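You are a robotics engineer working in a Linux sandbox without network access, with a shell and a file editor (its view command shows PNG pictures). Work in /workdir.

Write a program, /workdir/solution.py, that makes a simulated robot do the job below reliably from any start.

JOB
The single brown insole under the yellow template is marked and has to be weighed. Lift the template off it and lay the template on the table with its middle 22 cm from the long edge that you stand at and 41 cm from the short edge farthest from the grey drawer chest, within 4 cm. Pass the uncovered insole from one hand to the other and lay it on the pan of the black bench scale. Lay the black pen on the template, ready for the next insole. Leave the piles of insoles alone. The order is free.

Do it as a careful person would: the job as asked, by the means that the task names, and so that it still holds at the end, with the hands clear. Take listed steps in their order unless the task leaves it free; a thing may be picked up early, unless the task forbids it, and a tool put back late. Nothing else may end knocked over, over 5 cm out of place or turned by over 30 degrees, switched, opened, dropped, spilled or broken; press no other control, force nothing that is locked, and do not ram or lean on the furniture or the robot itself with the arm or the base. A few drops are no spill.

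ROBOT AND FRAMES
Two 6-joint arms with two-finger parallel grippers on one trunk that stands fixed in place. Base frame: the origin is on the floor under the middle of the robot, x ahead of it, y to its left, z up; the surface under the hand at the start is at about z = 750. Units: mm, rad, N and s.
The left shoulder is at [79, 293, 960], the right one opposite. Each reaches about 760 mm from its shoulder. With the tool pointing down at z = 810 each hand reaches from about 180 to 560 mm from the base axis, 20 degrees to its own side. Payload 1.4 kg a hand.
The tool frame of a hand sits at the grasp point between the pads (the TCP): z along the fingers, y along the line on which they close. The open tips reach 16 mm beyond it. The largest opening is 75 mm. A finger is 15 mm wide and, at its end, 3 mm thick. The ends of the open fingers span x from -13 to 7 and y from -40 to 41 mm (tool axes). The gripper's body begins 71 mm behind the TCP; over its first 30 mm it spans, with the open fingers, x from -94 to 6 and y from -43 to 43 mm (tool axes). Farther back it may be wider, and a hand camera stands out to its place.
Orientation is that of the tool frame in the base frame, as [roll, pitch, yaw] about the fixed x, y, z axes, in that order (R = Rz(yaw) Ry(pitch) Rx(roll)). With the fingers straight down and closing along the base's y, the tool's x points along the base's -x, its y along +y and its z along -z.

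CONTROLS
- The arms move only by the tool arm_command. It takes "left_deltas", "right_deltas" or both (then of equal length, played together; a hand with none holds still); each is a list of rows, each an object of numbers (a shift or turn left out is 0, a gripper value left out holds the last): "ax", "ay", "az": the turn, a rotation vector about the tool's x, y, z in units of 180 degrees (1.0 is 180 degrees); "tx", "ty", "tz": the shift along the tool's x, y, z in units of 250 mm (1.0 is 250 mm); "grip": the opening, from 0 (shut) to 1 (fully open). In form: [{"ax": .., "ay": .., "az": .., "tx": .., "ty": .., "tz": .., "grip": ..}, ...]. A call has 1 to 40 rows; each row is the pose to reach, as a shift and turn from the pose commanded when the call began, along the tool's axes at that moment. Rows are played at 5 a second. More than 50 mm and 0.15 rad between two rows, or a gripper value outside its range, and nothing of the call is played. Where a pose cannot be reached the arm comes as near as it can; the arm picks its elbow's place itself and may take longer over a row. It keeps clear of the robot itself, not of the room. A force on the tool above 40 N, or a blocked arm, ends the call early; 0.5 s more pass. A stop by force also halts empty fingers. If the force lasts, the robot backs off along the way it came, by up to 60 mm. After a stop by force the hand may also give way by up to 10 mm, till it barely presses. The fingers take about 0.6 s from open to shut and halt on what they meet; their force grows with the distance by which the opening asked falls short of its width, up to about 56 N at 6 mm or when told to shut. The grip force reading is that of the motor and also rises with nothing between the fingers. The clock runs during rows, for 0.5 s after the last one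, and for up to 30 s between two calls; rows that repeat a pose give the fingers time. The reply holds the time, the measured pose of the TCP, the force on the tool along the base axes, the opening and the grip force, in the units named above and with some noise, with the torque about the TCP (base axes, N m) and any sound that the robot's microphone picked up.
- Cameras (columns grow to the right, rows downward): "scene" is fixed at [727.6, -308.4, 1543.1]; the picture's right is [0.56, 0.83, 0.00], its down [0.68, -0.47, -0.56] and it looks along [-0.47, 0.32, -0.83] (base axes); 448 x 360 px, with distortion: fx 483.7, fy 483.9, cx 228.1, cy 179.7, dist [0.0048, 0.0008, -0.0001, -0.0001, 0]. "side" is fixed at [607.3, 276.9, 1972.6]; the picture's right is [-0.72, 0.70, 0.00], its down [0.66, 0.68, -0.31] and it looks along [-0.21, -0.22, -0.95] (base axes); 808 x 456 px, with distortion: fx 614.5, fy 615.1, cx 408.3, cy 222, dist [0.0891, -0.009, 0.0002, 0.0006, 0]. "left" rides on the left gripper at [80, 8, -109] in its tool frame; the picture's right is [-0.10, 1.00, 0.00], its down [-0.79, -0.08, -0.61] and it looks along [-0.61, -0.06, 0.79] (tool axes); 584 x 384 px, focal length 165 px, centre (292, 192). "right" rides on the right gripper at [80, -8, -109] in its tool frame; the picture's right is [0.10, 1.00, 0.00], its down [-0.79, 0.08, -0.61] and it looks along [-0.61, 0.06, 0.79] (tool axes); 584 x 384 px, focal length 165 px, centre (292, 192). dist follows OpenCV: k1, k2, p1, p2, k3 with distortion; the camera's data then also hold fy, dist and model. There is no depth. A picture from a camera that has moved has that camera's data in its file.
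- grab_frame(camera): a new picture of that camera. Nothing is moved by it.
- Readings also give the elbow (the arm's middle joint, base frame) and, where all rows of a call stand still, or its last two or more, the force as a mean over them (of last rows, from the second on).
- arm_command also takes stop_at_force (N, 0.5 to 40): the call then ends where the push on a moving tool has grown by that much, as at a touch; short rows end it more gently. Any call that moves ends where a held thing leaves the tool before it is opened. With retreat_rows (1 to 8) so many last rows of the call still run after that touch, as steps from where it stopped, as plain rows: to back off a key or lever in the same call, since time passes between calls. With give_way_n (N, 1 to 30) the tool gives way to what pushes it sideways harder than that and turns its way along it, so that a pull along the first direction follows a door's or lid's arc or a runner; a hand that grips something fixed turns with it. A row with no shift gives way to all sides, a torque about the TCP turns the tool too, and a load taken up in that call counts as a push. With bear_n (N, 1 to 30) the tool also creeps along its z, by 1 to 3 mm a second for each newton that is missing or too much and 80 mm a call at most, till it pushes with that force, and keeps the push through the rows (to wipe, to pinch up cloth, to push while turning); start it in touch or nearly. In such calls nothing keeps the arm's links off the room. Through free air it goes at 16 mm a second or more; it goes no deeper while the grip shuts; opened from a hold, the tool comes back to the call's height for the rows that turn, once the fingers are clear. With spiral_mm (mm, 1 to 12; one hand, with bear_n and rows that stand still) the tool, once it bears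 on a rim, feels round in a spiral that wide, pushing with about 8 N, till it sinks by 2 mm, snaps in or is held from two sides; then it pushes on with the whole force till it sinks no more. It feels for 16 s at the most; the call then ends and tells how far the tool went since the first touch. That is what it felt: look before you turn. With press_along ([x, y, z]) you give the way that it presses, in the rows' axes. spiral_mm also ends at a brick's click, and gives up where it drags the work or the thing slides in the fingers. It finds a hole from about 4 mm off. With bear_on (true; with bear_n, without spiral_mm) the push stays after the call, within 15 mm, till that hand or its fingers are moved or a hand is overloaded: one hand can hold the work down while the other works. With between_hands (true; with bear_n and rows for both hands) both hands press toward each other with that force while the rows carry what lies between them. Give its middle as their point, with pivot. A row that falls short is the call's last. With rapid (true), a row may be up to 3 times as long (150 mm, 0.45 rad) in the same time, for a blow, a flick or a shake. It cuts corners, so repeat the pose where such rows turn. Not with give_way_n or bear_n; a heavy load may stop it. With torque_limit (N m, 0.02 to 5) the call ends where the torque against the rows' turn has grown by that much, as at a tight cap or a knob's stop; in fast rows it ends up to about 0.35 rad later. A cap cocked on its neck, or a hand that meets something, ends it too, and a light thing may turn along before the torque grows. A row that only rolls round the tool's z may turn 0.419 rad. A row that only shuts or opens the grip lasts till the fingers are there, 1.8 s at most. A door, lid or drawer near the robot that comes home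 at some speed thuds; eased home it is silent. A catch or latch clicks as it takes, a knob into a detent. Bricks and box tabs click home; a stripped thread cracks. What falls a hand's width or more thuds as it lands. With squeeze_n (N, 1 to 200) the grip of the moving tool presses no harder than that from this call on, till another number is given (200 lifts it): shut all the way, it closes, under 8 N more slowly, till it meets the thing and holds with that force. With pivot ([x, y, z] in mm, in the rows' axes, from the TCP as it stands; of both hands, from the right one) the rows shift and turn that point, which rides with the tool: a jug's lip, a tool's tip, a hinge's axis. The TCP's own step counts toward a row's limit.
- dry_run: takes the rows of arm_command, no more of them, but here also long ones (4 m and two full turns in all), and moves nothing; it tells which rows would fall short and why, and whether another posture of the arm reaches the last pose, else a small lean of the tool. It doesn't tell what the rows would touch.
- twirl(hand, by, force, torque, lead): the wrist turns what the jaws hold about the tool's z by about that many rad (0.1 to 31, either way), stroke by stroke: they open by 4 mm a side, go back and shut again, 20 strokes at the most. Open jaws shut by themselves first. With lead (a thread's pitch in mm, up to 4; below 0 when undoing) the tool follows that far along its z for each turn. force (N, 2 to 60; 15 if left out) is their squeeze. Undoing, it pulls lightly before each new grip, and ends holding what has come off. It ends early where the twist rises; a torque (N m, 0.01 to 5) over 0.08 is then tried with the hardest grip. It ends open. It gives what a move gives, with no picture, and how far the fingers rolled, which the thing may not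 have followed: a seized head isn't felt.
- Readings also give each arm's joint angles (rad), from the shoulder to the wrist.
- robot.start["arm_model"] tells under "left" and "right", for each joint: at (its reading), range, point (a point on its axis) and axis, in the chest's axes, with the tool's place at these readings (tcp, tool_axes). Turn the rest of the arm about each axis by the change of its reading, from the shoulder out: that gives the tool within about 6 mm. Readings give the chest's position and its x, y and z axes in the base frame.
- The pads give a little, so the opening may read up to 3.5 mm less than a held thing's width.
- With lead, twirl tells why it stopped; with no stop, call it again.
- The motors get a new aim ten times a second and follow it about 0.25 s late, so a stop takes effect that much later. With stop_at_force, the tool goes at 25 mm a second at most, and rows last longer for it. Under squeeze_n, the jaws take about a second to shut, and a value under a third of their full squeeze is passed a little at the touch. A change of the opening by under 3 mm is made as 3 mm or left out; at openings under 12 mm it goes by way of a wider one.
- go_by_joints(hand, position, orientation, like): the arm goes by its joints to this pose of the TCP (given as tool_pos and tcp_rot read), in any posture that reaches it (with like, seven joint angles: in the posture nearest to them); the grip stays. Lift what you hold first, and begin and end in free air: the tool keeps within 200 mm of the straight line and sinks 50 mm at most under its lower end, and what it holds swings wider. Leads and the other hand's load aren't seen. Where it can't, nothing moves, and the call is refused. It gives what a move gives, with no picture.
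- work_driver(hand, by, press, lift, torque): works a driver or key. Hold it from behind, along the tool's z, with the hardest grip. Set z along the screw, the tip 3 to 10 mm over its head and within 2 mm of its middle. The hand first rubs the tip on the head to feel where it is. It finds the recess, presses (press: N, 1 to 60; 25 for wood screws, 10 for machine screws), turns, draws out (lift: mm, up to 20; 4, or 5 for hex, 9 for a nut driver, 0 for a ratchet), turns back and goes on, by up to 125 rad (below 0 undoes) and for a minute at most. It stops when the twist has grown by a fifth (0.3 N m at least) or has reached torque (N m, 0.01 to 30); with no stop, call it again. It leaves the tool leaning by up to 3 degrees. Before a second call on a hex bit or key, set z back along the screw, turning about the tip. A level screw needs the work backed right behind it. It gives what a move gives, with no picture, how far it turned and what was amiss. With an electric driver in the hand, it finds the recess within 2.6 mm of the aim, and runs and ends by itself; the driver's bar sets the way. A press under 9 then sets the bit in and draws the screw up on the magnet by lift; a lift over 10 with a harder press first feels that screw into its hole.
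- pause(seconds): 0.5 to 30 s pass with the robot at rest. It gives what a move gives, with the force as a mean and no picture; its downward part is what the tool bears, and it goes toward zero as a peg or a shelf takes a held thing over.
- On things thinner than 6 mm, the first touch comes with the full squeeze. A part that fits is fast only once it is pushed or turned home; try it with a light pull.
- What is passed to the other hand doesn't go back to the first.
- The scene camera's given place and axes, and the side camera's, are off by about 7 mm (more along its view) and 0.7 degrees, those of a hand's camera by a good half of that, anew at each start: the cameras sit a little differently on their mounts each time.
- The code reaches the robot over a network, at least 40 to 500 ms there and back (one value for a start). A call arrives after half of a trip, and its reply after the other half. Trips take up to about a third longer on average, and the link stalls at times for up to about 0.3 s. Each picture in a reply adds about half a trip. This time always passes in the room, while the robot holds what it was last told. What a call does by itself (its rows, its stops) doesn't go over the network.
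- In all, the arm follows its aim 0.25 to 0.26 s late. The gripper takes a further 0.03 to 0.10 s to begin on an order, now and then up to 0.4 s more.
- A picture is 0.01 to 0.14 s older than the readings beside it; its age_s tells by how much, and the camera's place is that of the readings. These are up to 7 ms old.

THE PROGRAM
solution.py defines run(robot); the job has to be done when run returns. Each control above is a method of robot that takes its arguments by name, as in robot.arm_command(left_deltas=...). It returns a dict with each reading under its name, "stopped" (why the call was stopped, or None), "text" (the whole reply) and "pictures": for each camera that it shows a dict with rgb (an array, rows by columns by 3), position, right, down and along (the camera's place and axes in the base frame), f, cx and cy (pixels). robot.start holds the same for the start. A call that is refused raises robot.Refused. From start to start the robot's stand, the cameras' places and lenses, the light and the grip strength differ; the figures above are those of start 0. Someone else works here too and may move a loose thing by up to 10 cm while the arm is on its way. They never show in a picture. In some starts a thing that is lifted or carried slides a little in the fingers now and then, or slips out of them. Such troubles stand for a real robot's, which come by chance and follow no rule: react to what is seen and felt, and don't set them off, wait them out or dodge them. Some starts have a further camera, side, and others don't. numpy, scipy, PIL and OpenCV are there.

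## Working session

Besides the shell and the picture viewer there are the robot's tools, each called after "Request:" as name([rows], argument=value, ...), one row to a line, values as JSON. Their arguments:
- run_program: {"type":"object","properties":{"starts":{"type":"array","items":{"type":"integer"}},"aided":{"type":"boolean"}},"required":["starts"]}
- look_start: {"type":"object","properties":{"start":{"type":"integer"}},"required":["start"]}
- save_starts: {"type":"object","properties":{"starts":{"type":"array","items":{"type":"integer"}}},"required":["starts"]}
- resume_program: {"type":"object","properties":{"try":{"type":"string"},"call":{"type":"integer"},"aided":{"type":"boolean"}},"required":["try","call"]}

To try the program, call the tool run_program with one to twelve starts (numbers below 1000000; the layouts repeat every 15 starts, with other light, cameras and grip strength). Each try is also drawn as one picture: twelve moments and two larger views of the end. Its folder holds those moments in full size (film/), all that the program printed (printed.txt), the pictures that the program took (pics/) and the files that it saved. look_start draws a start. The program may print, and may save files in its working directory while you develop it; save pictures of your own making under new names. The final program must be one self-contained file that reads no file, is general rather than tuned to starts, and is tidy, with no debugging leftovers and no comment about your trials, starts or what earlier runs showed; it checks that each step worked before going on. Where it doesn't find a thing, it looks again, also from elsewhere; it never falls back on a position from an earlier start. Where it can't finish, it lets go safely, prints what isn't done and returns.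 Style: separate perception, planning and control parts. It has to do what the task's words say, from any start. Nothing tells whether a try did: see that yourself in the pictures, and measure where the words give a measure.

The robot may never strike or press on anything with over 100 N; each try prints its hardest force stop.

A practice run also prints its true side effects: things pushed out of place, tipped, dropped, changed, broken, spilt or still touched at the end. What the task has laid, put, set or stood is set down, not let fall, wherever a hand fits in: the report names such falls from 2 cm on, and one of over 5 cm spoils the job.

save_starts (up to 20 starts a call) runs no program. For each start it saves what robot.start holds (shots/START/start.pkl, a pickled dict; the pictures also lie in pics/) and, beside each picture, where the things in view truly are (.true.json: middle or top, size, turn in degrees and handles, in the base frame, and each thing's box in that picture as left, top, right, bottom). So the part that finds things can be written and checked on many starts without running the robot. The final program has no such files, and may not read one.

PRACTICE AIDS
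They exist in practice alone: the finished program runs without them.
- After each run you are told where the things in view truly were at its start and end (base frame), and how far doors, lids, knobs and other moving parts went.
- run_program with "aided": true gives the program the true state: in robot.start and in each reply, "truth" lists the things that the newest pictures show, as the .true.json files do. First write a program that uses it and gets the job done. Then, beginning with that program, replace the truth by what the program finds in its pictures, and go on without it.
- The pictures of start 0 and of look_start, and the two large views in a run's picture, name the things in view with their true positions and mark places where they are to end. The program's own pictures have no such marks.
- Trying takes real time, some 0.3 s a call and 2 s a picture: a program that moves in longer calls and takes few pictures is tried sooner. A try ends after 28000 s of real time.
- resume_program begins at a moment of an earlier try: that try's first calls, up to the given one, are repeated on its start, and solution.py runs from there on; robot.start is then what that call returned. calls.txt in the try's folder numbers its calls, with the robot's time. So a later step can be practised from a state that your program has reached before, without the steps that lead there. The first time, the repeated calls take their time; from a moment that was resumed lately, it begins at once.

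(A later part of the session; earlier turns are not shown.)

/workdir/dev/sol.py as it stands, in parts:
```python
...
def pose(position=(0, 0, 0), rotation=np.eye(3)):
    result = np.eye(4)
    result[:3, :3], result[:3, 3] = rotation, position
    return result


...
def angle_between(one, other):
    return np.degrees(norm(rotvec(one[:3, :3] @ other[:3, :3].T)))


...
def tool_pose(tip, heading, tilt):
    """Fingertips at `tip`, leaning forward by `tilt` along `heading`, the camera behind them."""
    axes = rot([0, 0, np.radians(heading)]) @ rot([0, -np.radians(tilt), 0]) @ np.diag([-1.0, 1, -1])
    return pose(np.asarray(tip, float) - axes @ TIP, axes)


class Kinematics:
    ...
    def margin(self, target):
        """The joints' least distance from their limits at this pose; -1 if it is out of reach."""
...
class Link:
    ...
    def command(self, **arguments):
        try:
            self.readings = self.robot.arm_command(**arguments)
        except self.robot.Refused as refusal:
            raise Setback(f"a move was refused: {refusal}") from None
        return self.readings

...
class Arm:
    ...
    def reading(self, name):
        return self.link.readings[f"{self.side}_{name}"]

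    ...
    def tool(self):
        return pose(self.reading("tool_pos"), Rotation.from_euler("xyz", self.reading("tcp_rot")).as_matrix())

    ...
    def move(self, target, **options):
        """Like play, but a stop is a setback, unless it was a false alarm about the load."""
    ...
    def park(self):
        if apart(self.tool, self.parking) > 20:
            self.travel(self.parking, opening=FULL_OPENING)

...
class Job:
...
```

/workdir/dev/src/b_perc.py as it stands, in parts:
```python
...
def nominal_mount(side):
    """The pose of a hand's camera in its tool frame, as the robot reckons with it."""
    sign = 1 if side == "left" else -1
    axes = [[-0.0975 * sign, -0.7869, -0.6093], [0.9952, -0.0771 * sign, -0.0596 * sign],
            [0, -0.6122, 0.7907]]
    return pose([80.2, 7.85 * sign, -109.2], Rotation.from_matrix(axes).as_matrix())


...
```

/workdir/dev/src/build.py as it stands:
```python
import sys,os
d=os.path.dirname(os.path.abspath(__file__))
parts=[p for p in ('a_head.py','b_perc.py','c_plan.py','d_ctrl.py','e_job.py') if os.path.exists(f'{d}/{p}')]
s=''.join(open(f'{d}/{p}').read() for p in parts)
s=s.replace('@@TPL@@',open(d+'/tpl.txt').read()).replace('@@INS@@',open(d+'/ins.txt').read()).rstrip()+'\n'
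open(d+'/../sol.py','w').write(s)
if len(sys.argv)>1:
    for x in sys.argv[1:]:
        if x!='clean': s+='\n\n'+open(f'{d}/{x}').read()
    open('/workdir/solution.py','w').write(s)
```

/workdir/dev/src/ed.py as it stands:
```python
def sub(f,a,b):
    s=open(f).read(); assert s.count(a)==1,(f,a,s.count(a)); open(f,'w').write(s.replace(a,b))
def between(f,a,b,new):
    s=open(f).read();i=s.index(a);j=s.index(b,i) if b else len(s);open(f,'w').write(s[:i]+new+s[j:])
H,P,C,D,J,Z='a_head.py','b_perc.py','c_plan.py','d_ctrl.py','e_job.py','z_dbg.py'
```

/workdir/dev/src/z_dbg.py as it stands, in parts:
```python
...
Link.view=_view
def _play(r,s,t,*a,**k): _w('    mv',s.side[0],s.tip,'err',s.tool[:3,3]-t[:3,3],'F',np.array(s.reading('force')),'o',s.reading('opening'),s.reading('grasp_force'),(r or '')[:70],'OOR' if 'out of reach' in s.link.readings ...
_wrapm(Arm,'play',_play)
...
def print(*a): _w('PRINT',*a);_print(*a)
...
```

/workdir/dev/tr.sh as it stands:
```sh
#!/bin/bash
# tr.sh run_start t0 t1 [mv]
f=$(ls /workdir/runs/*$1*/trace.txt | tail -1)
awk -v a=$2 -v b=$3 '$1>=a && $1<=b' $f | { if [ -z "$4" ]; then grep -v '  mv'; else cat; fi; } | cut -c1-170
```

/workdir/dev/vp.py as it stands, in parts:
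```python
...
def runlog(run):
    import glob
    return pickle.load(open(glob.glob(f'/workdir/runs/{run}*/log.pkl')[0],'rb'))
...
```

```bash
cd /workdir; bash dev/tr.sh 029_start1088 37 72 1 | cut -c1-130; bash dev/tr.sh 029_start1088 96.8 103.7 1 | cut -c1-130;  bash dev/tr.sh 029_start1088 168 178 1 | cut -c1-130
```

```text
  37.8     mv l [598.2  84.6 799.4] err [ -5.    1.3 -15.4] F [ 3.  -0.8 -3.3] o 33.8 31.7   
  39.9     mv l [564.1 -70.6 809.9] err [-3.7  2.9 -4.9] F [-6.9  5.6  0.3] o 33.8 30.6   
  40.8     mv l [568.3 -74.5 806.5] err [1.5 0.8 1.7] F [-1.3  1.6  0.6] o 33.8 31.0   
  41.9     mv l [559.6 -70.6 794.7] err [-1.4  2.1 -3.3] F [ 5.5 -3.3 -1.2] o 33.8 30.8   
  42.8     mv l [559.9 -70.2 790.9] err [ -4.    4.  -12.2] F [-4.3  3.  -1.7] o 33.8 31.1   
  43.7     mv l [563.1 -72.6 800.8] err [ -3.6   3.6 -11.2] F [-2.4  1.9 -1.1] o 33.8 31.4   
  43.7   fit 12 template 0.73 w1.00 [576.3 -90.5 798.1] [ -2.1   0.4 -45.8]
  43.7  load template [-21.7   2.4   4.4] [1.1 0.8 0. ] 33.8 31.4
  43.7 == set_down
  45.1     mv l [563.2 -71.7 786.9] err [-2.5  3.4 -3. ] F [-9.   7.1 -0.8] o 33.8 31.0   
  46.0     mv l [562.7 -73.4 779.9] err [-2.1  1.3 -2. ] F [-10.4   7.5  -0.1] o 33.8 31.0   
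  47.1     mv l [564.2 -73.1 784.2] err [-0.1 -0.5  3.5] F [-5.6  4.2  1.2] o 33.8 31.4   
  48.1     mv l [559.4 -68.6 771.7] err [-2.7  2.  -3.6] F [ 3.2 -1.3 -0.1] o 33.8 30.7   
  49.0     mv l [561.3 -70.9 772.9] err [-3.3  2.2 -9.4] F [ 5.6 -3.2 -1.3] o 33.8 30.8   
  49.9     mv l [558.7 -68.9 765.1] err [ -5.8   4.1 -14.6] F [-2.   1.  -2.1] o 33.8 30.9   
  50.8     mv l [559.8 -69.8 766.3] err [ -4.8   3.3 -11. ] F [-2.2  2.3 -1.7] o 33.8 31.1   
  51.8     mv l [560.3 -70.1 766.8] err [-4.3  3.  -8. ] F [-2.4  1.2 -0.8] o 33.8 31.3   
  52.7     mv l [561.2 -70.6 767.2] err [-3.5  2.6 -5.1] F [-2.1  2.2 -0.6] o 33.8 31.4   
  53.6     mv l [561.9 -71.6 768.2] err [-2.8  1.6 -1.6] F [-6.   4.8  0.6] o 33.8 31.4   
  54.5     mv l [562.6 -72.1 766.4] err [-2.3  1.2 -0.9] F [-6.6  5.3  0.4] o 33.8 31.1   
  55.4     mv l [562.5 -72.4 766.4] err [-2.4  0.9  1.6] F [-5.   2.8  0.8] o 33.8 31.5   
  56.4     mv l [563.1 -73.1 764.7] err [-1.8  0.2  2.4] F [-10.9   8.    0.6] o 33.8 31.2   
  57.4     mv l [563.4 -73.7 763.3] err [-1.5 -0.4  3.5] F [ 3.6 -1.6 -0.4] o 33.8 31.1   
  58.3     mv l [563.7 -73.3 762.4] err [-1.2 -0.   5.1] F [-2.6  2.1  1. ] o 33.8 30.9   
  59.2     mv l [564.4 -73.  759.1] err [-0.5  0.3  4.3] F [-2.7  2.   1.9] o 33.8 31.4   
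  60.1     mv l [565.2 -73.5 759.2] err [ 0.2 -0.1  6.8] F [-2.2  2.2  1.5] o 33.8 31.9   
  61.0     mv l [565.8 -74.2 758.8] err [ 0.7 -0.8  8.9] F [-1.4  0.7  1.4] o 33.8 31.1   
  61.9     mv l [564.9 -74.  753.3] err [-0.1 -0.6  5.9] F [ 5.7 -4.6  0.1] o 33.8 31.5   
  62.8     mv l [565.9 -73.9 752.9] err [ 0.8 -0.5  8. ] F [-1.5  0.9  1.8] o 33.8 31.5   
  63.7     mv l [566.4 -73.9 751.1] err [ 1.4 -0.5  8.7] F [-11.4   8.3   3.3] o 33.8 30.4   
  64.6     mv l [566.8 -74.8 751.2] err [ 1.7 -1.3 11.3] F [-3.3  2.1  1.5] o 33.8 31.2   
  65.5     mv l [568.2 -76.  750.8] err [ 3.  -2.5 13.4] F [-4.8  3.5  2.6] o 33.8 31.1   
  65.5 touch True [568.2 -76.  750.8]
  66.5     mv l [567.3 -76.9 751.3] err [ 2.1 -3.4  9.9] F [-7.4  4.9  1.8] o 33.8 31.3   
  67.8     mv l [567.8 -75.6 749.4] err [ 2.7 -2.1  8. ] F [-2.   1.9  1.2] o 47.9 0.0   
  69.3     mv l [567.4 -74.3 820.9] err [-0.6  1.4  1.5] F [-3.6  2.6  1.2] o 47.9 0.1   
  69.3 == check_template
  70.4     mv l [547.5 -59.1 880.3] err [ 3.7 -5.3  5.2] F [ 2.5 -1.4  0.5] o 74.9 0.0   
  70.4   mount 0.75 [-1.9  2.1 -1. ]
  70.4   search 13 template 0.51 [ 605.5 -121.4] -48; 0.45 [ 657.5 -177.4] -48;
  70.4   fit 13 template 0.95 w1.00 [ 600.5 -113.8  778.3] [ -2.3  -4.7 -46.5]
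  70.4 PRINT Setback in laying the template at its place on the table: the template lies off its place.
  70.4 == recover
  70.4 == pick
  71.8     mv l [566.6 -74.8 880.9] err [ 3.7 -0.9  5.8] F [-0.6 -1.4  1.8] o 74.9 0.0   
  71.8   mount 0.69 [-1.3  2.5 -2.3]
  71.8   search 14 template 0.55 [560.5 -79.8] -48; 0.47 [ 632.5 -155.8] 135;
  71.8   fit 14 template 0.97 w1.00 [573.1 -95.5 734.8] [ -2.8  -1.8 -46.9]
  71.8 plan left -23 0.0 35 [575.3 -88.5 758. ] [  0.    0.  -46.2]
  71.8 == lift
  96.8     mv l [565.5 -74.3 777. ] err [ -4.9   1.3 -12.7] F [ 6.3 -4.3 -3.9] o 34.6 31.8   
  96.8   fit 19 template 0.91 w1.00 [584.4 -95.4 779.3] [ -4.1   1.1 -46.3]
  96.8  load template [-27.6   1.7  -1.6] [ 0.7 -0.2 -0.1] 34.6 31.8
  96.8 == carry
  98.1     mv l [572.1 -78.  813.5] err [ 1.  -1.9  6.2] F [-4.3  2.1  1.9] o 34.6 31.6   
  99.0     mv l [565.6 -73.2 800.9] err [ 1.  -0.7 12.7] F [-3.1  1.9  0.1] o 34.6 31.1  OOR 
  99.9     mv l [559.7 -70.1 778.9] err [ -5.4   4.  -15.4] F [ 6.1 -3.6 -1.7] o 34.6 31.7   
 100.9     mv l [572.5 -77.8 811. ] err [1.  1.  1.4] F [-3.9  2.4  2.7] o 34.6 32.5  OOR 
 101.8     mv l [556.8 -68.5 780.3] err [ -8.1   5.4 -14. ] F [ 2.8 -0.9 -0.2] o 34.6 31.7   
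 101.8 PRINT Setback in laying the template at its place on the table: the left hand does not get to its place.
 101.8 == recover
 102.7     mv l [567.8 -75.6 777.3] err [ -3.7   1.8 -10.7] F [ 2.6 -0.8 -0.2] o 34.6 31.6   
 103.6     mv l [561.3 -70.4 774.2] err [ -5.5   3.3 -10.6] F [-11.9   8.6  -0.1] o 34.6 31.5   
 103.6 == set_down
 168.2     mv l [559.9 -66.1 791.8] err [2.2 1.5 7.6] F [11.1 -7.8 -3.8] o 34.6 32.5   
 168.2   fit 28 template 0.94 w1.00 [575.2 -87.3 794.6] [ -2.7   0.7 -46.4]
 168.2  load template [-26.4   2.6  -3.1] [-0.1 -0.3  1.2] 34.6 32.5
 168.2 == set_down
 169.6     mv l [562.8 -70.5 787.9] err [ 5.9 -1.  24.3] F [-3.1  3.1  2.2] o 34.6 32.4   
 170.5     mv l [559.6 -68.4 780.2] err [ 6.6 -1.5 24.2] F [-3.4  2.5  0.7] o 34.6 32.6   
 171.4     mv l [558.2 -68.  777.8] err [ 6.1 -1.7 21.9] F [-5.   3.7 -1.1] o 34.6 32.0   
 172.3     mv l [558.3 -68.  777.8] err [ 5.7 -1.9 21.9] F [-6.2  3.8  0. ] o 34.6 32.2   
 173.2     mv l [558.5 -67.9 777.9] err [ 5.3 -2.1 22. ] F [ 0.5 -0.2  0.4] o 34.6 32.8   
 174.1     mv l [558.3 -67.8 777. ] err [ 5.1 -2.  23.6] F [-3.6  2.9  1.1] o 34.6 32.3   
 174.1 touch True [558.3 -67.8 777. ]
 175.0     mv l [558.3 -67.9 777.3] err [ 5.1 -2.1 19.9] F [-4.5  3.3  0.5] o 34.6 32.5   
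 176.3     mv l [558.4 -68.3 777.8] err [ 5.3 -2.5 20.4] F [-5.7  3.  -0.5] o 47.9 0.1   
 178.0     mv l [561.2 -68.5 853.8] err [ 2.6 -0.1  5.9] F [-1.1  2.1 -2.9] o 47.9 0.0   
 178.0 == check_template
```

```bash
cd /workdir; ls runs/029_start1088 | head; sed -n '68,76p' runs/029_start1088/calls.txt | cut -c1-400; grep -c OOR runs/02[39]*/trace.txt | grep -v ":0"; grep -n "OOR" runs/029_start1088/trace.txt | cut -c1-120 | head -30; grep -rh "out of reach" runs/*/printed.txt runs/*/calls.txt 2>/dev/null | grep -v Setback | cut -c1-400 | head -5
```

```text
calls.txt
film
film.png
log.pkl
pics
printed.txt
solution.py
trace.txt
68 67.8 s arm_command
69 69.3 s arm_command
70 70.4 s arm_command
71 70.6 s grab_frame
72 71.8 s arm_command
73 72.0 s grab_frame
74 73.7 s arm_command
75 74.5 s arm_command
76 75.4 s arm_command
runs/029_start1044/trace.txt:21
runs/029_start1088/trace.txt:3
160:  99.0     mv l [565.6 -73.2 800.9] err [ 1.  -0.7 12.7] F [-3.1  1.9  0.1] o 34.6 31.1  OOR 
162: 100.9     mv l [572.5 -77.8 811. ] err [1.  1.  1.4] F [-3.9  2.4  2.7] o 34.6 32.5  OOR 
195: 129.1     mv l [565.8 -74.2 827.6] err [  1.7  -0.9 -32.4] F [ 0.2 -0.9  0.5] o 67.6 0.0  OOR 
```

```bash
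cd /workdir/dev; cat > t24.py <<'E'
import sys;sys.path.insert(0,'/workdir/dev')
from vp import *
import glob,os
np.set_printoptions(precision=1,suppress=True,linewidth=200)
T=lambda r,s:pose(r[s+'_tool_pos'],Rotation.from_euler('xyz',r[s+'_tcp_rot']).as_matrix())
A=[]
for d in sorted(sum((glob.glob('/workdir/runs/'+a+'*') for a in sys.argv[1:]),[])):
    L,P=runlog(os.path.basename(d))
    for i,(cam,p,r,m,_) in enumerate(P):
        if cam not in('left','right'): continue
        axes=np.array([p["right"],p["down"],p["along"]]).T
        t=pose(p['position'],Rotation.from_matrix(axes).as_matrix())@inv(nominal_mount(cam));t0=T(r,cam)
        A.append((angle_between(t,t0),norm(t[:3,3]-t0[:3,3]),p.get('age_s',0),d[-8:],i,cam))
a=np.array([x[:3] for x in A]);print(len(a),np.percentile(a,[50,75,90,97,99],axis=0).T)
for x in sorted(A,reverse=True)[:14]: print(np.array(x[:3]),x[3:])
print([x for x in A if x[3].endswith('1088') and x[4] in(13,14,20)])
E
python3 t24.py 023 029 022
```

```text
995 [[0.1 0.1 0.2 0.3 0.4]
 [0.8 1.  1.3 1.8 2.8]
 [0.  0.1 0.1 0.1 0.1]]
[0.8 3.5 0. ] ('2_start9', 20, 'left')
[0.6 4.  0.1] ('start118', 49, 'left')
[0.6 3.  0. ] ('tart1088', 6, 'left')
[0.5 3.2 0.1] ('tart1004', 18, 'right')
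[0.5 4.  0. ] ('tart1088', 14, 'left')
[0.5 2.6 0. ] ('_start24', 4, 'left')
[0.5 2.5 0. ] ('start116', 15, 'left')
[0.5 3.6 0.1] ('start113', 14, 'left')
[0.5 4.6 0. ] ('tart1088', 13, 'left')
[0.4 1.9 0.1] ('start114', 4, 'left')
[0.4 3.7 0.1] ('tart1044', 26, 'right')
[0.4 1.6 0.1] ('tart1041', 44, 'right')
[0.4 1.7 0.1] ('start118', 56, 'left')
[0.4 1.4 0.1] ('start110', 43, 'left')
[(np.float64(0.4687899872784666), np.float64(4.583893789482847), 0.021, 'tart1088', 13, 'left'), (np.float64(0.5345827875856637), np.float64(3.9506698139674947), 0.017, 'tart1088', 14, 'left'), (np.float64(0.3260192904572366), np.float64(6.038590460321734), 0.048, 'tart1088', 20, 'left')]
```

```bash
cd /workdir; python3 dev/vp.py 029_start1088 2 1.5 100 0 480 260 13 14; grep -n "OOR" runs/029_start1044/trace.txt | cut -c1-120 | head -22
```

```text
151:  99.5     mv r [499.4  46.  831.7] err [-5.3 -3.9 14.4] F [-7.6 -2.7  1.3] o 75.0 0.1  OOR 
152: 100.4     mv r [499.9  47.1 832.7] err [-4.8 -2.9 15.4] F [-2.  -1.1  1.7] o 75.0 0.1  OOR 
153: 101.3     mv r [498.6  46.8 828.5] err [-5.9 -3.2 11.2] F [-3.4 -2.1  1. ] o 75.0 0.1  OOR 
154: 102.2     mv r [497.2  45.8 823.8] err [-7.2 -4.1  6.5] F [2.  0.8 0.3] o 75.0 0.2  OOR 
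155: 103.1     mv r [496.3  45.8 820.8] err [-8.  -4.2  3.4] F [-1.2 -0.3  0.4] o 75.0 0.1  OOR 
159: 105.4     mv r [496.9  69.1 799.1] err [ 1.   0.5 15.8] F [ 0.  -1.1  0.3] o 75.0 0.0  OOR 
163: 107.5     mv r [493.3  67.5 783.9] err [  2.5 -16.1   9.7] F [ 0.5 -1.5  0.3] o 75.0 0.0  OOR 
164: 108.4     mv r [489.5  68.5 773.6] err [  0.1 -13.9   1.6] F [ 4.3  2.7 -1.7] o 75.0 0.1  OOR 
165: 109.3     mv r [487.2  74.6 773.7] err [-2.2 -7.8  1.6] F [-4.8 -2.3  0.3] o 75.0 0.1  OOR 
166: 110.2     mv r [487.7  75.5 774.7] err [-1.7 -7.   2.6] F [ 0.1 -0.5 -0.3] o 75.0 0.1  OOR 
167: 111.1     mv r [487.3  77.6 772.9] err [-2.2 -4.9  0.8] F [ 2.9  1.8 -1.3] o 75.0 0.1  OOR 
170: 112.3     mv r [487.4  78.5 775.1] err [-3.4 -4.3  0.2] F [-2.  -2.4 -0.9] o 75.0 0.1  OOR 
171: 113.2     mv r [492.   81.4 787.8] err [ 0.8 -1.6 12.9] F [-2.7 -2.8  4.1] o 75.0 0.1  OOR 
172: 114.1     mv r [491.7  81.2 787.4] err [ 0.6 -1.8 12.5] F [-0.3  0.7  1.4] o 75.0 0.1  OOR 
173: 115.0     mv r [485.6  78.6 771.7] err [-5.1 -4.1 -3.2] F [ 1.2  0.3 -1.4] o 75.0 0.0  OOR 
174: 115.9     mv r [485.6  78.6 771.6] err [-5.1 -4.1 -3.3] F [ 0.5  0.8 -1. ] o 75.0 0.0  OOR 
177: 117.1     mv r [485.2  79.2 770.7] err [-5.7 -3.7 -3.9] F [ 2.5  1.3 -1.3] o 75.0 0.0  OOR 
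178: 118.0     mv r [485.4  79.4 770.4] err [-5.5 -3.5 -4.2] F [-0.4 -0.6 -0.3] o 75.0 0.0  OOR 
179: 118.9     mv r [485.2  79.3 770.4] err [-5.7 -3.6 -4.1] F [-1.7 -1.9 -1.9] o 75.0 0.1  OOR 
180: 119.8     mv r [488.5  81.6 778.7] err [-2.7 -1.5  4.1] F [-4.2 -2.7  2. ] o 75.0 0.0  OOR 
181: 120.7     mv r [488.9  81.8 779.5] err [-2.3 -1.3  5. ] F [ 3.5  1.5 -0.5] o 75.0 0.0  OOR 
```

View /workdir/dev/out/t.png

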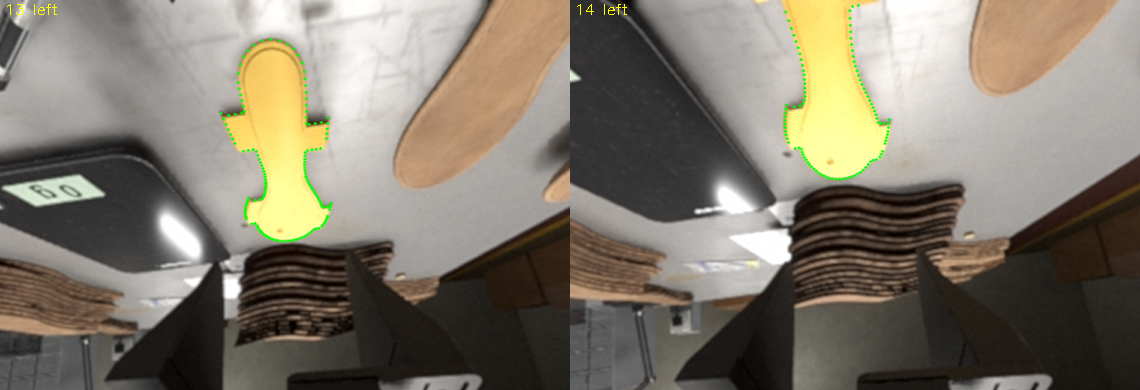

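```bash
cd /workdir/dev/src; cat > x_oor.py <<'E'
np.set_printoptions(precision=1,suppress=True,linewidth=200)
def run(robot):
    job=Job(robot);a=job.left;link=job.link
    def raw(shift,turn=(0,0,0),n=1,note=''):
        R=a.tool[:3,:3];s=R.T@np.array(shift,float)/250
        rows=[dict(zip(("tx","ty","tz","ax","ay","az"),(np.r_[s,np.array(turn)/180]*(k+1)/n).tolist())) for k in range(n)]
        r=link.command(left_deltas=rows+rows[-1:])
        t=[l for l in r['text'].split('\n') if not l.startswith(('left','right','clock','chest'))]
        print(note,shift,a.tip,np.array(a.reading('joint angles')).round(2).tolist(),r['stopped'],' / '.join(t)[:520])
    job.right.park()
    a.move(tool_pose((560,-60,850),-45,35))
    print('start',a.tip,a.kinematics.margin(a.commanded))
    for k in range(6): raw((11,-11,0),note='out')
    raw((0,0,0));raw((35,-35,0),n=2,note='far');raw((0,0,0))
    for k in range(5): raw((-11,11,0),note='back')
    print({k:(v if k not in('text','pictures') else '') for k,v in link.readings.items() if not k.startswith(('left','right','chest'))})
E
python3 build.py x_oor.py
```

```text
(no output)
```

Request:
run_program(starts=[1088], aided=true)

```text
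start 1088: the program ran to its end; ended at 21 s after 16 calls; force stops 0; side effects: none; picture: runs/030_start1088/film.png
truly, at the start (base frame, mm): left marking template middle [607.0, 63.0, 759.0], turned -45.0 degrees; table marking spot top [587.0, -120.0, 750.0], turned -135.0 degrees; right insole middle [616.0, 64.0, 756.0], turned -45.0 degrees; bench scale pan top [487.0, -260.0, 768.0], turned -135.0 degrees; pen middle [412.0, -47.0, 755.0], turned -108.0 degrees; bench scale tare button middle [374.0, -225.0, 769.0], slid to -0.0 (shut 0.0, open 2.0); bench scale middle [474.0, -247.0, 759.0], turned -135.0 degrees; marked left insole middle [379.0, -514.0, 805.0], turned 136.0 degrees; marked left insole middle [379.0, -524.0, 818.0], turned 132.0 degrees; marked left insole middle [381.0, -531.0, 824.0], turned 131.0 degrees; marked left insole middle [385.0, -528.0, 812.0], turned 132.0 degrees; marked left insole middle [389.0, -517.0, 793.0], turned 136.0 degrees; marked left insole middle [395.0, -502.0, 768.0], turned 137.0 degrees; marked left insole middle [391.0, -522.0, 799.0], turned 135.0 degrees; marked left insole middle [398.0, -521.0, 787.0], turned 138.0 degrees; marked left insole middle [400.0, -517.0, 775.0], turned 136.0 degrees
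truly, at the end (base frame, mm): left marking template middle [607.0, 63.0, 759.0], turned -45.0 degrees; table marking spot top [587.0, -120.0, 750.0], turned -135.0 degrees; right insole middle [616.0, 64.0, 756.0], turned -45.0 degrees; bench scale pan top [487.0, -260.0, 768.0], turned -135.0 degrees; pen middle [412.0, -47.0, 755.0], turned -108.0 degrees; marked left insole middle [379.0, -524.0, 818.0], turned 132.0 degrees; marked left insole middle [381.0, -531.0, 824.0], turned 131.0 degrees; marked left insole middle [379.0, -514.0, 805.0], turned 136.0 degrees; bench scale middle [474.0, -247.0, 759.0], turned -135.0 degrees; marked left insole middle [385.0, -528.0, 812.0], turned 132.0 degrees; bench scale tare button middle [374.0, -225.0, 769.0], slid to -0.0 (shut 0.0, open 2.0); marked left insole middle [391.0, -522.0, 799.0], turned 135.0 degrees; marked left insole middle [389.0, -517.0, 793.0], turned 136.0 degrees; marked left insole middle [398.0, -521.0, 787.0], turned 138.0 degrees; marked left insole middle [395.0, -502.0, 768.0], turned 137.0 degrees; marked left insole middle [406.0, -520.0, 781.0], turned 138.0 degrees
truly, parts that move: bench scale tare button slides from 0 (shut) to 2 (open) mm: -0 at the start, -0 to -0 on the way, -0 at the end
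 0.54, 1.47, -0.16] None 
back (-11, 11, 0) [511.2 -12.1 844.3] [0.58, 0.77, 0.0, 1.3, 0.49, 1.46, -0.16] None 
{'stopped': None, 'text': '', 'clock': 20.5, 'truth': [{'name': 'left marking template', 'centre': [607.0, 63.0, 759.0], 'size': [231.0, 108.0, 13.0], 'yaw': -45.0, 'tilt': 3, 'foot_top_z': [749.0, 769.0]}, {'name': 'table marking spot', 'top': [587.0, -120.0, 750.0], 'size': [480.0, 220.0], 'yaw': -135.0}, {'name': 'right insole', 'centre': [616.0, 64.0, 756.0], 'size': [254.0, 92.0, 11.0], 'yaw': -45.0, 'tilt': 0, 'foot_top_z': [750.0, 761.0]}, {'name': 'bench scale pan', 'top': [487.0, -260.0, 768.0], 'size': [146.0, 140.0], 'yaw': -135.0}, {'name': 'pen', 'centre': [412.0, -47.0, 755.0], 'size': [150.0, 10.0, 10.0], 'yaw': -108.0, 'tilt': 0, 'foot_top_z': [750.0, 761.0]}, {'name': 'marked left insole', 'centre': [379.0, -524.0, 818.0], 'size': [254.0, 92.0, 11.0], 'yaw': 132.0, 'tilt': 1, 'foot_top_z': [809.0, 827.0]}, {'name': 'marked left insole', 'centre': [381.0, -531.0, 824.0], 'size': [254.0, 92.0, 11.0], 'yaw': 131.0, 'tilt': 1, 'foot_top_z': [816.0, 833.0]}, {'name': 'marked left insole', 'centre': [379.0, -514.0, 805.0], 'size': [254.0, 92.0, 11.0], 'yaw': 136.0, 'tilt': 1, 'foot_top_z': [797.0, 813.0]}, {'name': 'bench scale', 'centre': [474.0, -247.0, 759.0], 'size': [170.0, 220.0, 18.0], 'yaw': -135.0, 'tilt': 0, 'foot_top_z': [750.0, 768.0]}, {'name': 'marked left insole', 'centre': [385.0, -528.0, 812.0], 'size': [254.0, 92.0, 11.0], 'yaw': 132.0, 'tilt': 1, 'foot_top_z': [804.0, 820.0]}, {'name': 'bench scale tare button', 'centre': [374.0, -225.0, 769.0], 'handles': [[374.0, -225.0, 771.0]], 'moves': 'slides', 'axis': [0.0, 0.0, -1.0], 'now': -0.0, 'shut_open': [0.0, 2.0]}, {'name': 'marked left insole', 'centre': [391.0, -522.0, 799.0], 'size':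 [254.0, 92.0, 11.0], 'yaw': 135.0, 'tilt': 1, 'foot_top_z': [791.0, 806.0]}, {'name': 'marked left insole', 'centre': [389.0, -517.0, 793.0], 'size': [254.0, 92.0, 11.0], 'yaw': 136.0, 'tilt': 1, 'foot_top_z': [785.0, 800.0]}, {'name': 'marked left insole', 'centre': [398.0, -521.0, 787.0], 'size': [254.0, 92.0, 11.0], 'yaw': 138.0, 'tilt': 1, 'foot_top_z': [780.0, 794.0]}, {'name': 'marked left insole', 'centre': [395.0, -502.0, 768.0], 'size': [254.0, 92.0, 11.0], 'yaw': 137.0, 'tilt': 0, 'foot_top_z': [761.0, 774.0]}, {'name': 'marked left insole', 'centre': [406.0, -520.0, 781.0], 'size': [254.0, 92.0, 11.0], 'yaw': 138.0, 'tilt': 0, 'foot_top_z': [774.0, 787.0]}], 'pictures': ''}
```

```bash
cd /workdir; head -16 runs/030_start1088/printed.txt | cut -c1-700
```

```text
start [559.1 -57.1 851.1] 0.3100402212242155
out (11, -11, 0) [560.9 -60.3 839. ] [0.6, 1.3, 0.0, 0.31, 0.96, 1.47, -0.14] None 
out (11, -11, 0) [563.4 -62.3 836. ] [0.6, 1.31, 0.0, 0.31, 0.95, 1.47, -0.14] None 
out (11, -11, 0) [564.4 -62.7 839.5] [0.61, 1.3, 0.0, 0.32, 0.94, 1.47, -0.14] None 
out (11, -11, 0) [564.5 -62.8 840. ] [0.61, 1.29, 0.0, 0.32, 0.94, 1.47, -0.14] None 
out (11, -11, 0) [568.8 -66.2 859. ] [0.61, 1.27, 0.0, 0.31, 0.94, 1.47, -0.14] None 
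out (11, -11, 0) [569.8 -66.8 862. ] [0.61, 1.27, 0.0, 0.3, 0.94, 1.47, -0.14] None 
 (0, 0, 0) [569.8 -66.8 862. ] [0.61, 1.27, 0.0, 0.3, 0.94, 1.47, -0.14] None 
far (35, -35, 0) [571.5 -69.2 864.3] [0.61, 1.27, 0.0, 0.29, 0.94, 1.47, -0.14] None 
 (0, 0, 0) [569.4 -67.6 860.3] [0.61, 1.28, 0.0, 0.28, 0.95, 1.47, -0.14] None 
back (-11, 11, 0) [552.5 -55.  841. ] [0.61, 1.09, 0.0, 0.72, 0.74, 1.47, -0.14] None 
back (-11, 11, 0) [541.  -45.1 839.8] [0.6, 0.99, 0.0, 0.91, 0.66, 1.47, -0.15] None 
back (-11, 11, 0) [532.  -36.9 845.8] [0.6, 0.91, 0.0, 1.04, 0.6, 1.47, -0.15] None 
back (-11, 11, 0) [521.9 -24.2 843. ] [0.59, 0.84, 0.0, 1.18, 0.54, 1.47, -0.16] None 
back (-11, 11, 0) [511.2 -12.1 844.3] [0.58, 0.77, 0.0, 1.3, 0.49, 1.46, -0.16] None 
{'stopped': None, 'text': '', 'clock': 20.5, 'truth': [{'name': 'left marking template', 'centre': [607.0, 63.0, 759.0], 'size': [231.0, 108.0, 13.0], 'yaw': -45.0, 'tilt': 3, 'foot_top_z': [749.0, 769.0]}, {'name': 'table marking spot', 'top': [587.0, -120.0, 750.0], 'size': [480.0, 220.0], 'yaw': -135.0}, {'name': 'right insole', 'centre': [616.0, 64.0, 756.0], 'size': [254.0, 92.0, 11.0], 'yaw': -45.0, 'tilt': 0, 'foot_top_z': [750.0, 761.0]}, {'name': 'bench scale pan', 'top': [487.0, -260.0, 768.0], 'size': [146.0, 140.0], 'yaw': -135.0}, {'name': 'pen', 'centre': [412.0, -47.0, 755.0], 'size': [150.0, 10.0, 10.0], 'yaw': -108.0, 'tilt': 0, 'foot_top_z': [750.0, 761.0]}, {'name': 'marke
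```

```bash
cd /workdir/dev/src; python3 - <<'E'
from ed import *
sub(Z,"'OOR' if 'out of reach' in s.link.readings['text'] else ''","('OOR',[l[:230] for l in s.link.readings['text'].split('\\n') if 'out of reach' in l],np.array(s.reading('joint angles')).round(2).tolist()) if 'out of reach' in s.link.readings['text'] else ''")
E
cat > x_oor.py <<'E'
np.set_printoptions(precision=1,suppress=True,linewidth=200)
def run(robot):
    job=Job(robot);a=job.left;link=job.link
    def raw(a,shift,turn=(0,0,0),n=1,note=''):
        R=a.tool[:3,:3];s=R.T@np.array(shift,float)/250
        rows=[dict(zip(("tx","ty","tz","ax","ay","az"),(np.r_[s,np.array(turn)/180]*(k+1)/n).tolist())) for k in range(n)]
        r=link.command(**{a.side+'_deltas':rows+rows[-1:]})
        t=[l for l in r['text'].split('\n') if 'reach' in l or 'short' in l]
        print(note,shift,a.tip,np.array(a.reading('joint angles')).round(2).tolist(),' / '.join(t)[:420])
    job.right.park()
    a.move(tool_pose((560,-60,850),-45,35))
    for k in range(3): raw(a,(11,-11,0),note='out')
    a.commanded=a.tool;a.park();a=job.right
    a.move(tool_pose((450,-100,900),60,30))
    a.move(tool_pose((499,46,860),90,51))
    print(a.kinematics.margin(a.commanded),a.kinematics.low,a.kinematics.high)
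    for k in range(5): raw(a,(0,12,-10),note='r')
E
python3 build.py x_oor.py; python3 - <<'E'
import sys;sys.path.insert(0,'/workdir/dev')
from vp import *
L,P=runlog('029_start1044')
for i in range(22,34): print(i,P[i][0],np.round(P[i][2]['right_joint angles'],2),np.round(P[i][2]['left_joint angles'],2))
E
grep -E "spot|fit 2[3-9]|follow" /workdir/runs/029_start1044/trace.txt | awk '/spot/{f=1} f' | head -16 | cut -c1-120
```

```text
22 left [-0.35  0.    0.    1.75  1.38  1.57 -0.09] [ 0.11  0.68  0.    1.71  0.57  0.73 -1.42]
23 left [-0.35  0.    0.    1.75  1.38  1.57 -0.09] [ 0.17  0.71  0.    1.64  0.55  0.88 -1.01]
24 right [ 0.52  0.7   0.    1.17  0.83  0.96 -0.91] [ 0.17  0.71  0.    1.64  0.56  0.88 -1.01]
25 right [ 0.46  1.37  0.    0.32  1.3   0.67 -1.2 ] [ 0.17  0.71  0.    1.64  0.56  0.88 -1.01]
26 right [ 0.51  1.44  0.    0.28  1.21  0.7  -1.14] [ 0.17  0.71  0.    1.63  0.56  0.88 -1.01]
27 right [ 0.53  1.44  0.    0.35  1.14  0.7  -1.09] [ 0.17  0.71  0.    1.63  0.56  0.88 -1.01]
28 right [ 0.53  1.45  0.    0.33  1.14  0.7  -1.1 ] [ 0.17  0.71  0.    1.63  0.56  0.88 -1.01]
29 right [ 0.53  1.45  0.    0.3   1.15  0.7  -1.1 ] [ 0.17  0.72  0.    1.63  0.56  0.88 -1.01]
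30 right [ 0.53  1.47  0.    0.26  1.18  0.72 -1.1 ] [-0.34  0.02  0.    1.76  1.38  1.57 -0.08]
31 right [ 0.13  0.26  0.    2.49 -0.29  1.12 -0.45] [-0.34  0.02  0.    1.76  1.38  1.57 -0.08]
32 right [ 0.12  0.29  0.    2.41 -0.17  1.13 -0.41] [-0.34  0.02  0.    1.76  1.38  1.57 -0.08]
33 right [ 0.1   0.37  0.    2.26  0.01  1.12 -0.35] [-0.34  0.02  0.    1.76  1.38  1.57 -0.08]
  86.9 spot [477.3  73.5 799.3] [  0.    0.  -89.1]
  92.1   fit 23 insole 0.53 w0.67 [496.4  71.1 797.8] [ -5.3  -1.5 -78.2]
  97.5   fit 24 insole 0.84 w0.68 [494.7  80.7 777.5] [ -8.4  10.5 -76.9]
 103.1   fit 25 insole 0.93 w0.70 [496.7  79.4 778.1] [ -7.6   8.5 -77.8]
 103.1  follow insole [ 26.4 -14.2  45.7]
 106.3   fit 26 insole 0.91 w0.70 [495.4  80.8 777.9] [ -9.4   8.1 -78.2]
 106.3  follow insole [12.1 -6.7  9. ]
 111.1   fit 27 insole 0.96 w0.70 [496.8  81.2 780.7] [ -8.8   8.4 -77.8]
 111.1  follow insole [ 2.8 -9.8 -9.3]
 115.9   fit 28 insole 0.94 w0.71 [496.9  81.3 780.4] [ -8.7   8.4 -77.9]
 115.9  follow insole [  1.5 -10.9 -10.4]
 120.7   fit 29 insole 0.94 w0.70 [495.5  81.  779.7] [ -8.3   8.  -77.7]
 120.7  follow insole [-1.6 -7.6 -3.2]
 167.6  follow pen [-0.8  5.4 50. ]
 168.8  follow pen [ 1.5  1.5 20.9]
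 170.1  follow pen [ 1.6  0.1 13.2]
```

Request:
run_program(starts=[1044], aided=true)

```text
start 1044: the program ran to its end; ended at 24 s after 13 calls; force stops 0; side effects: none; picture: runs/031_start1044/film.png
truly, at the start (base frame, mm): left marking template middle [537.0, 134.0, 759.0], turned -45.0 degrees; table marking spot top [516.0, -49.0, 750.0], turned -135.0 degrees; right insole middle [545.0, 135.0, 756.0], turned -45.0 degrees; bench scale pan top [416.0, -189.0, 768.0], turned -135.0 degrees; pen middle [341.0, 24.0, 755.0], turned -108.0 degrees; bench scale tare button middle [303.0, -155.0, 769.0], slid to -0.0 (shut 0.0, open 2.0); bench scale middle [403.0, -177.0, 759.0], turned -135.0 degrees; marked left insole middle [308.0, -443.0, 805.0], turned 136.0 degrees; marked left insole middle [309.0, -454.0, 818.0], turned 132.0 degrees; marked left insole middle [311.0, -460.0, 824.0], turned 131.0 degrees; marked left insole middle [314.0, -457.0, 812.0], turned 132.0 degrees; marked left insole middle [319.0, -447.0, 793.0], turned 136.0 degrees; marked left insole middle [321.0, -452.0, 799.0], turned 135.0 degrees; marked left insole middle [324.0, -432.0, 768.0], turned 137.0 degrees; marked left insole middle [327.0, -450.0, 787.0], turned 138.0 degrees; paper slip middle [576.0, -237.0, 751.0], its own corners [[568.0, -193.0, 750.0], [533.0, -228.0, 750.0], [585.0, -281.0, 750.0], [620.0, -245.0, 750.0]], 100% lying open
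truly, at the end (base frame, mm): left marking template middle [537.0, 134.0, 759.0], turned -45.0 degrees; table marking spot top [516.0, -49.0, 750.0], turned -135.0 degrees; right insole middle [545.0, 135.0, 756.0], turned -45.0 degrees; bench scale pan top [416.0, -189.0, 768.0], turned -135.0 degrees; pen middle [341.0, 24.0, 755.0], turned -108.0 degrees; left insole middle [646.0, 232.0, 791.0], turned -45.0 degrees; left insole middle [643.0, 238.0, 785.0], turned -45.0 degrees; left insole middle [654.0, 250.0, 780.0], turned -46.0 degrees; left insole middle [659.0, 266.0, 774.0], turned -49.0 degrees; left insole middle [664.0, 278.0, 767.0], turned -51.0 degrees; left insole middle [669.0, 289.0, 761.0], turned -51.0 degrees; left insole middle [672.0, 297.0, 755.0], turned -52.0 degrees; wedge insole middle [672.0, -136.0, 774.0], turned -143.0 degrees; bench scale middle [403.0, -177.0, 759.0], turned -135.0 degrees; wedge insole middle [671.0, -134.0, 759.0], turned -142.0 degrees; wedge insole middle [667.0, -147.0, 790.0], turned -145.0 degrees
truly, parts that move: bench scale tare button slides from 0 (shut) to 2 (open) mm: -0 at the start, -0 to -0 on the way, -0 at the end
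out (11, -11, 0) [570.1 -66.9 861. ] [0.61, 1.26, 0.0, 0.32, 0.92, 1.47, -0.14] left hand out of reach, approached as far as the arm can: row 1 (row 1: the arm is stretched; short by 7.0 mm and 0.0 rad)
out (11, -11, 0) [565.  -63.3 849.5] [0.61, 1.28, 0.0, 0.31, 0.95, 1.47, -0.14] left hand out of reach, approached as far as the arm can: row 1 (row 1: the arm is stretched; short by 16.0 mm and 0.0 rad)
out (11, -11, 0) [566.4 -64.4 852.8] [0.61, 1.3, 0.0, 0.27, 0.97, 1.47, -0.14] left hand out of reach, approached as far as the arm can: row 1 (row 1: the arm is stretched; short by 15.0 mm and 0.0 rad)
0.7818228397793932 [-2.6 -1.5  0.  -1.5  0.  -2.1] [3.  2.1 3.1 1.5 3.1 2.1]
r (0, 12, -10) [497.8  56.2 853.6] [0.51, 0.86, 0.0, 1.21, 0.53, 0.83, -0.84] 
r (0, 12, -10) [496.7  68.4 842.8] [0.53, 0.89, 0.0, 1.18, 0.51, 0.83, -0.82] 
r (0, 12, -10) [497.3  80.1 833.6] [0.55, 0.93, 0.0, 1.15, 0.49, 0.84, -0.8] 
r (0, 12, -10) [497.4  92.1 824.2] [0.57, 0.97, 0.0, 1.12, 0.47, 0.85, -0.78] 
r (0, 12, -10) [497.3 104.4 814.3] [0.59, 1.01, 0.0, 1.08, 0.45, 0.86, -0.76]
```

```bash
cd /workdir; bash dev/tr.sh 029_start1094 160 166 | cut -c1-130 | head -24; echo; awk '/== pick_insole/{f=1} f' runs/029_start1088/trace.txt | grep -v -E "mount|search" | head -48 | cut -c1-130
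```

```text
 161.1   mount 0.75 [-1.7  1.8  4.3]
 161.1   search 40 insole 0.61 [ 516. -234.] -177; 0.45 [ 566. -230.] 177;
 161.1   fit 40 insole 0.87 w1.00 [ 487.3 -236.7  776. ] [  -5.7   -2.1 -174.7]
 162.4   mount 0.88 [-1.5  1.8  3.8]
 162.4   search 41 insole 0.79 [ 487.3 -238.7] -174; 0.50 [ 537.3 -232.7] 180;
 162.4   fit 41 insole 0.94 w1.00 [ 485.2 -239.2  780.8] [  -7.1   -2.2 -175.1]
 162.4   search 41 scale 0.35 [ 455.6 -126.5] 135;
 162.4   fit 41 scale 0.66 w1.00 [ 443.6 -135.8  770.3] [ -6.1   2.8 131.9]
 162.4 PRINT Setback in passing the insole from hand to hand onto the scale: the insole lies off the pan.
 162.4 == recover
 162.4 == pick_insole
 163.7   mount 0.93 [-1.5  1.8  3.9]
 163.7   search 42 insole 0.79 [ 487.2 -239.2] -174; 0.50 [ 537.2 -235.2] 180;
 163.7   fit 42 insole 0.94 w1.00 [ 485.1 -239.8  780.7] [  -7.    -2.1 -175.3]
 163.7 plan right -25 180 30 [ 455.6 -149.2  777.2] [   0.     0.  -138.1]
 163.7 crowd 1.00 0.00 1.0
 163.7 == swing_heel
 163.7 PRINT Setback in passing the insole from hand to hand onto the scale: it is out of reach.
 163.7 == recover
 163.7 == pick_insole
 164.8   mount 0.93 [-1.5  1.8  4. ]
 164.8   search 43 insole 0.79 [ 489.1 -237.8] -174; 0.49 [ 539.1 -233.8] 177;
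 164.8   fit 43 insole 0.93 w1.00 [ 485.  -240.   780.9] [  -6.8   -2.2 -175.3]
 164.8 plan right -25 180 30 [ 455.6 -149.2  777.2] [   0.     0.  -138.1]

 190.6 == pick_insole
 194.3     mv r [ 268.1 -378.6  977. ] err [-1.8  1.4 -3.1] F [ 0.5  1.3 -2.1] o 74.9 0.1   
 197.5     mv l [572.6 106.  893.4] err [ 1.5  1.9 18.2] F [ 6.6 -1.1  2.2] o 74.9 0.1   
 197.5   fit 34 insole 1.00 w1.00 [606.7  62.5 741. ] [ -3.2   1.7 -46.6]
 197.5 plan left -77 0.0 42 [606.7  62.5 741. ] [  0.    0.  -46.6]
 197.5 crowd 0.00 0.00 0
 197.5 crowd 0.00 0.00 0
 197.5 == lift
 199.3     mv l [561.8 112.3 797.7] err [ 6.4 -5.3 14.2] F [ 7.3 -0.9 -0.2] o 74.9 0.0   
 200.2     mv l [557.  115.3 792.7] err [ 8.1 -7.7 23.5] F [ 3.  -0.5  1.1] o 74.9 0.0   
 201.1     mv l [552.5 118.1 787.8] err [ 5.8 -7.5 19.6] F [-7.7  1.5  0.7] o 74.9 0.0   
 202.0     mv l [553.  118.8 787.3] err [ 3.9 -6.6 19.1] F [-4.8  1.6  1.1] o 74.9 0.0   
 202.9     mv l [554.4 118.4 787.5] err [ 3.4 -6.1 19.3] F [-4.9  0.9  0.9] o 74.9 0.0   
 202.9   fit 35 insole 1.00 w1.00 [613.7  66.9 742. ] [ -3.5   1.7 -46.4]
 202.9  follow insole [-80.1 -10.6  42.9]
 204.1     mv l [558.8 122.7 760.7] err [ 2.  -5.2 17.4] F [-5.   0.4  3.1] o 74.9 0.0   
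 204.1   fit 36 insole 1.00 w1.00 [614.9  67.1 742.6] [ -3.3   1.5 -46.5]
 204.1  follow insole [-80.   -4.1  16.1]
 205.3     mv l [561.5 121.7 752.2] err [ 2.5 -5.4 16.5] F [-6.9  0.8  2. ] o 74.9 0.0   
 206.2     mv l [561.6 121.9 752.4] err [ 3.1 -5.4 16.7] F [-2.9  0.2  1.4] o 74.9 0.0   
 207.1     mv l [561.9 122.1 753.1] err [ 3.9 -5.1 17.3] F [-4.6  0.   2.2] o 74.9 0.1   
 208.0     mv l [564.6 121.6 754.1] err [ 7.3 -5.3 18.3] F [-2.5 -0.7  1. ] o 74.9 0.2   
 208.9     mv l [563.2 121.4 753.8] err [ 9.4 -5.6 18. ] F [ 1.9 -1.1  0. ] o 74.9 0.0   
 208.9   fit 37 insole 1.00 w1.00 [615.2  66.8 742.6] [ -3.4   1.4 -46.4]
 208.9  follow insole [-76.2  -1.2   9.1]
 210.2     mv l [560.1 122.3 751.6] err [ 8.3 -4.8 15.9] F [ 2.   0.  -0.1] o 74.9 0.1   
 211.1     mv l [559.9 122.1 751.5] err [ 6.9 -4.2 15.8] F [ 1.9 -0.2  0.3] o 74.9 0.0   
 212.0     mv l [560.  121.6 751.5] err [ 5.7 -4.1 15.8] F [-2.7  1.   0.3] o 74.9 0.0   
 212.9     mv l [560.5 120.6 751.5] err [ 4.9 -5.  15.8] F [-2.1  1.1  0.5] o 74.9 0.0   
 213.8     mv l [561.  121.8 751.3] err [ 4.7 -4.7 15.6] F [-2.9  0.8  0.4] o 74.9 0.0   
 213.8   fit 38 insole 0.99 w1.00 [615.3  66.5 742.7] [ -3.3   1.5 -46.5]
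 213.8  follow insole [-78.4  -2.4   6.9]
 215.0     mv l [561.2 121.8 751.4] err [ 4.9 -4.7 18.2] F [-5.   0.7  1. ] o 74.9 0.0   
 215.0 touch True [561.2 121.8 751.4]
 215.0   fit 39 insole 1.00 w1.00 [615.1  66.6 742.6] [ -3.2   1.5 -46.5]
 215.0  follow insole [-78.1  -2.3   7. ]
 215.0 == seize
 215.0 PRINT Setback in passing the insole from hand to hand onto the scale: the fingers are not astride the insole.
 215.0 == recover
 216.5     mv l [561.3 121.7 751.4] err [ 5.  -4.8 18.2] F [-4.1  1.5  1.7] o 74.9 0.0   
 218.6     mv l [563.8 120.9 864.5] err [ 2.2 -0.6  4.4] F [-1.7 -0.1 -2.9] o 74.9 0.0   
 218.6 == pick_insole
 219.7     mv l [580.1 106.7 898. ] err [ 2.1  0.7 22.8] F [-7.   3.1 -1.7] o 74.9 0.0   
 220.6     mv l [579.1 105.6 881.4] err [ 4.  -0.1 21.4] F [-13.6   5.2  -2.3] o 74.9 0.0   
 220.6   fit 40 insole 1.00 w1.00 [606.9  63.6 741.6] [ -2.9   1.6 -46.4]
 220.6 plan left -77 0.0 42 [606.9  63.6 741.6] [  0.    0.  -46.4]
 220.6 crowd 0.00 0.00 0
 220.6 crowd 0.00 0.00 0
```

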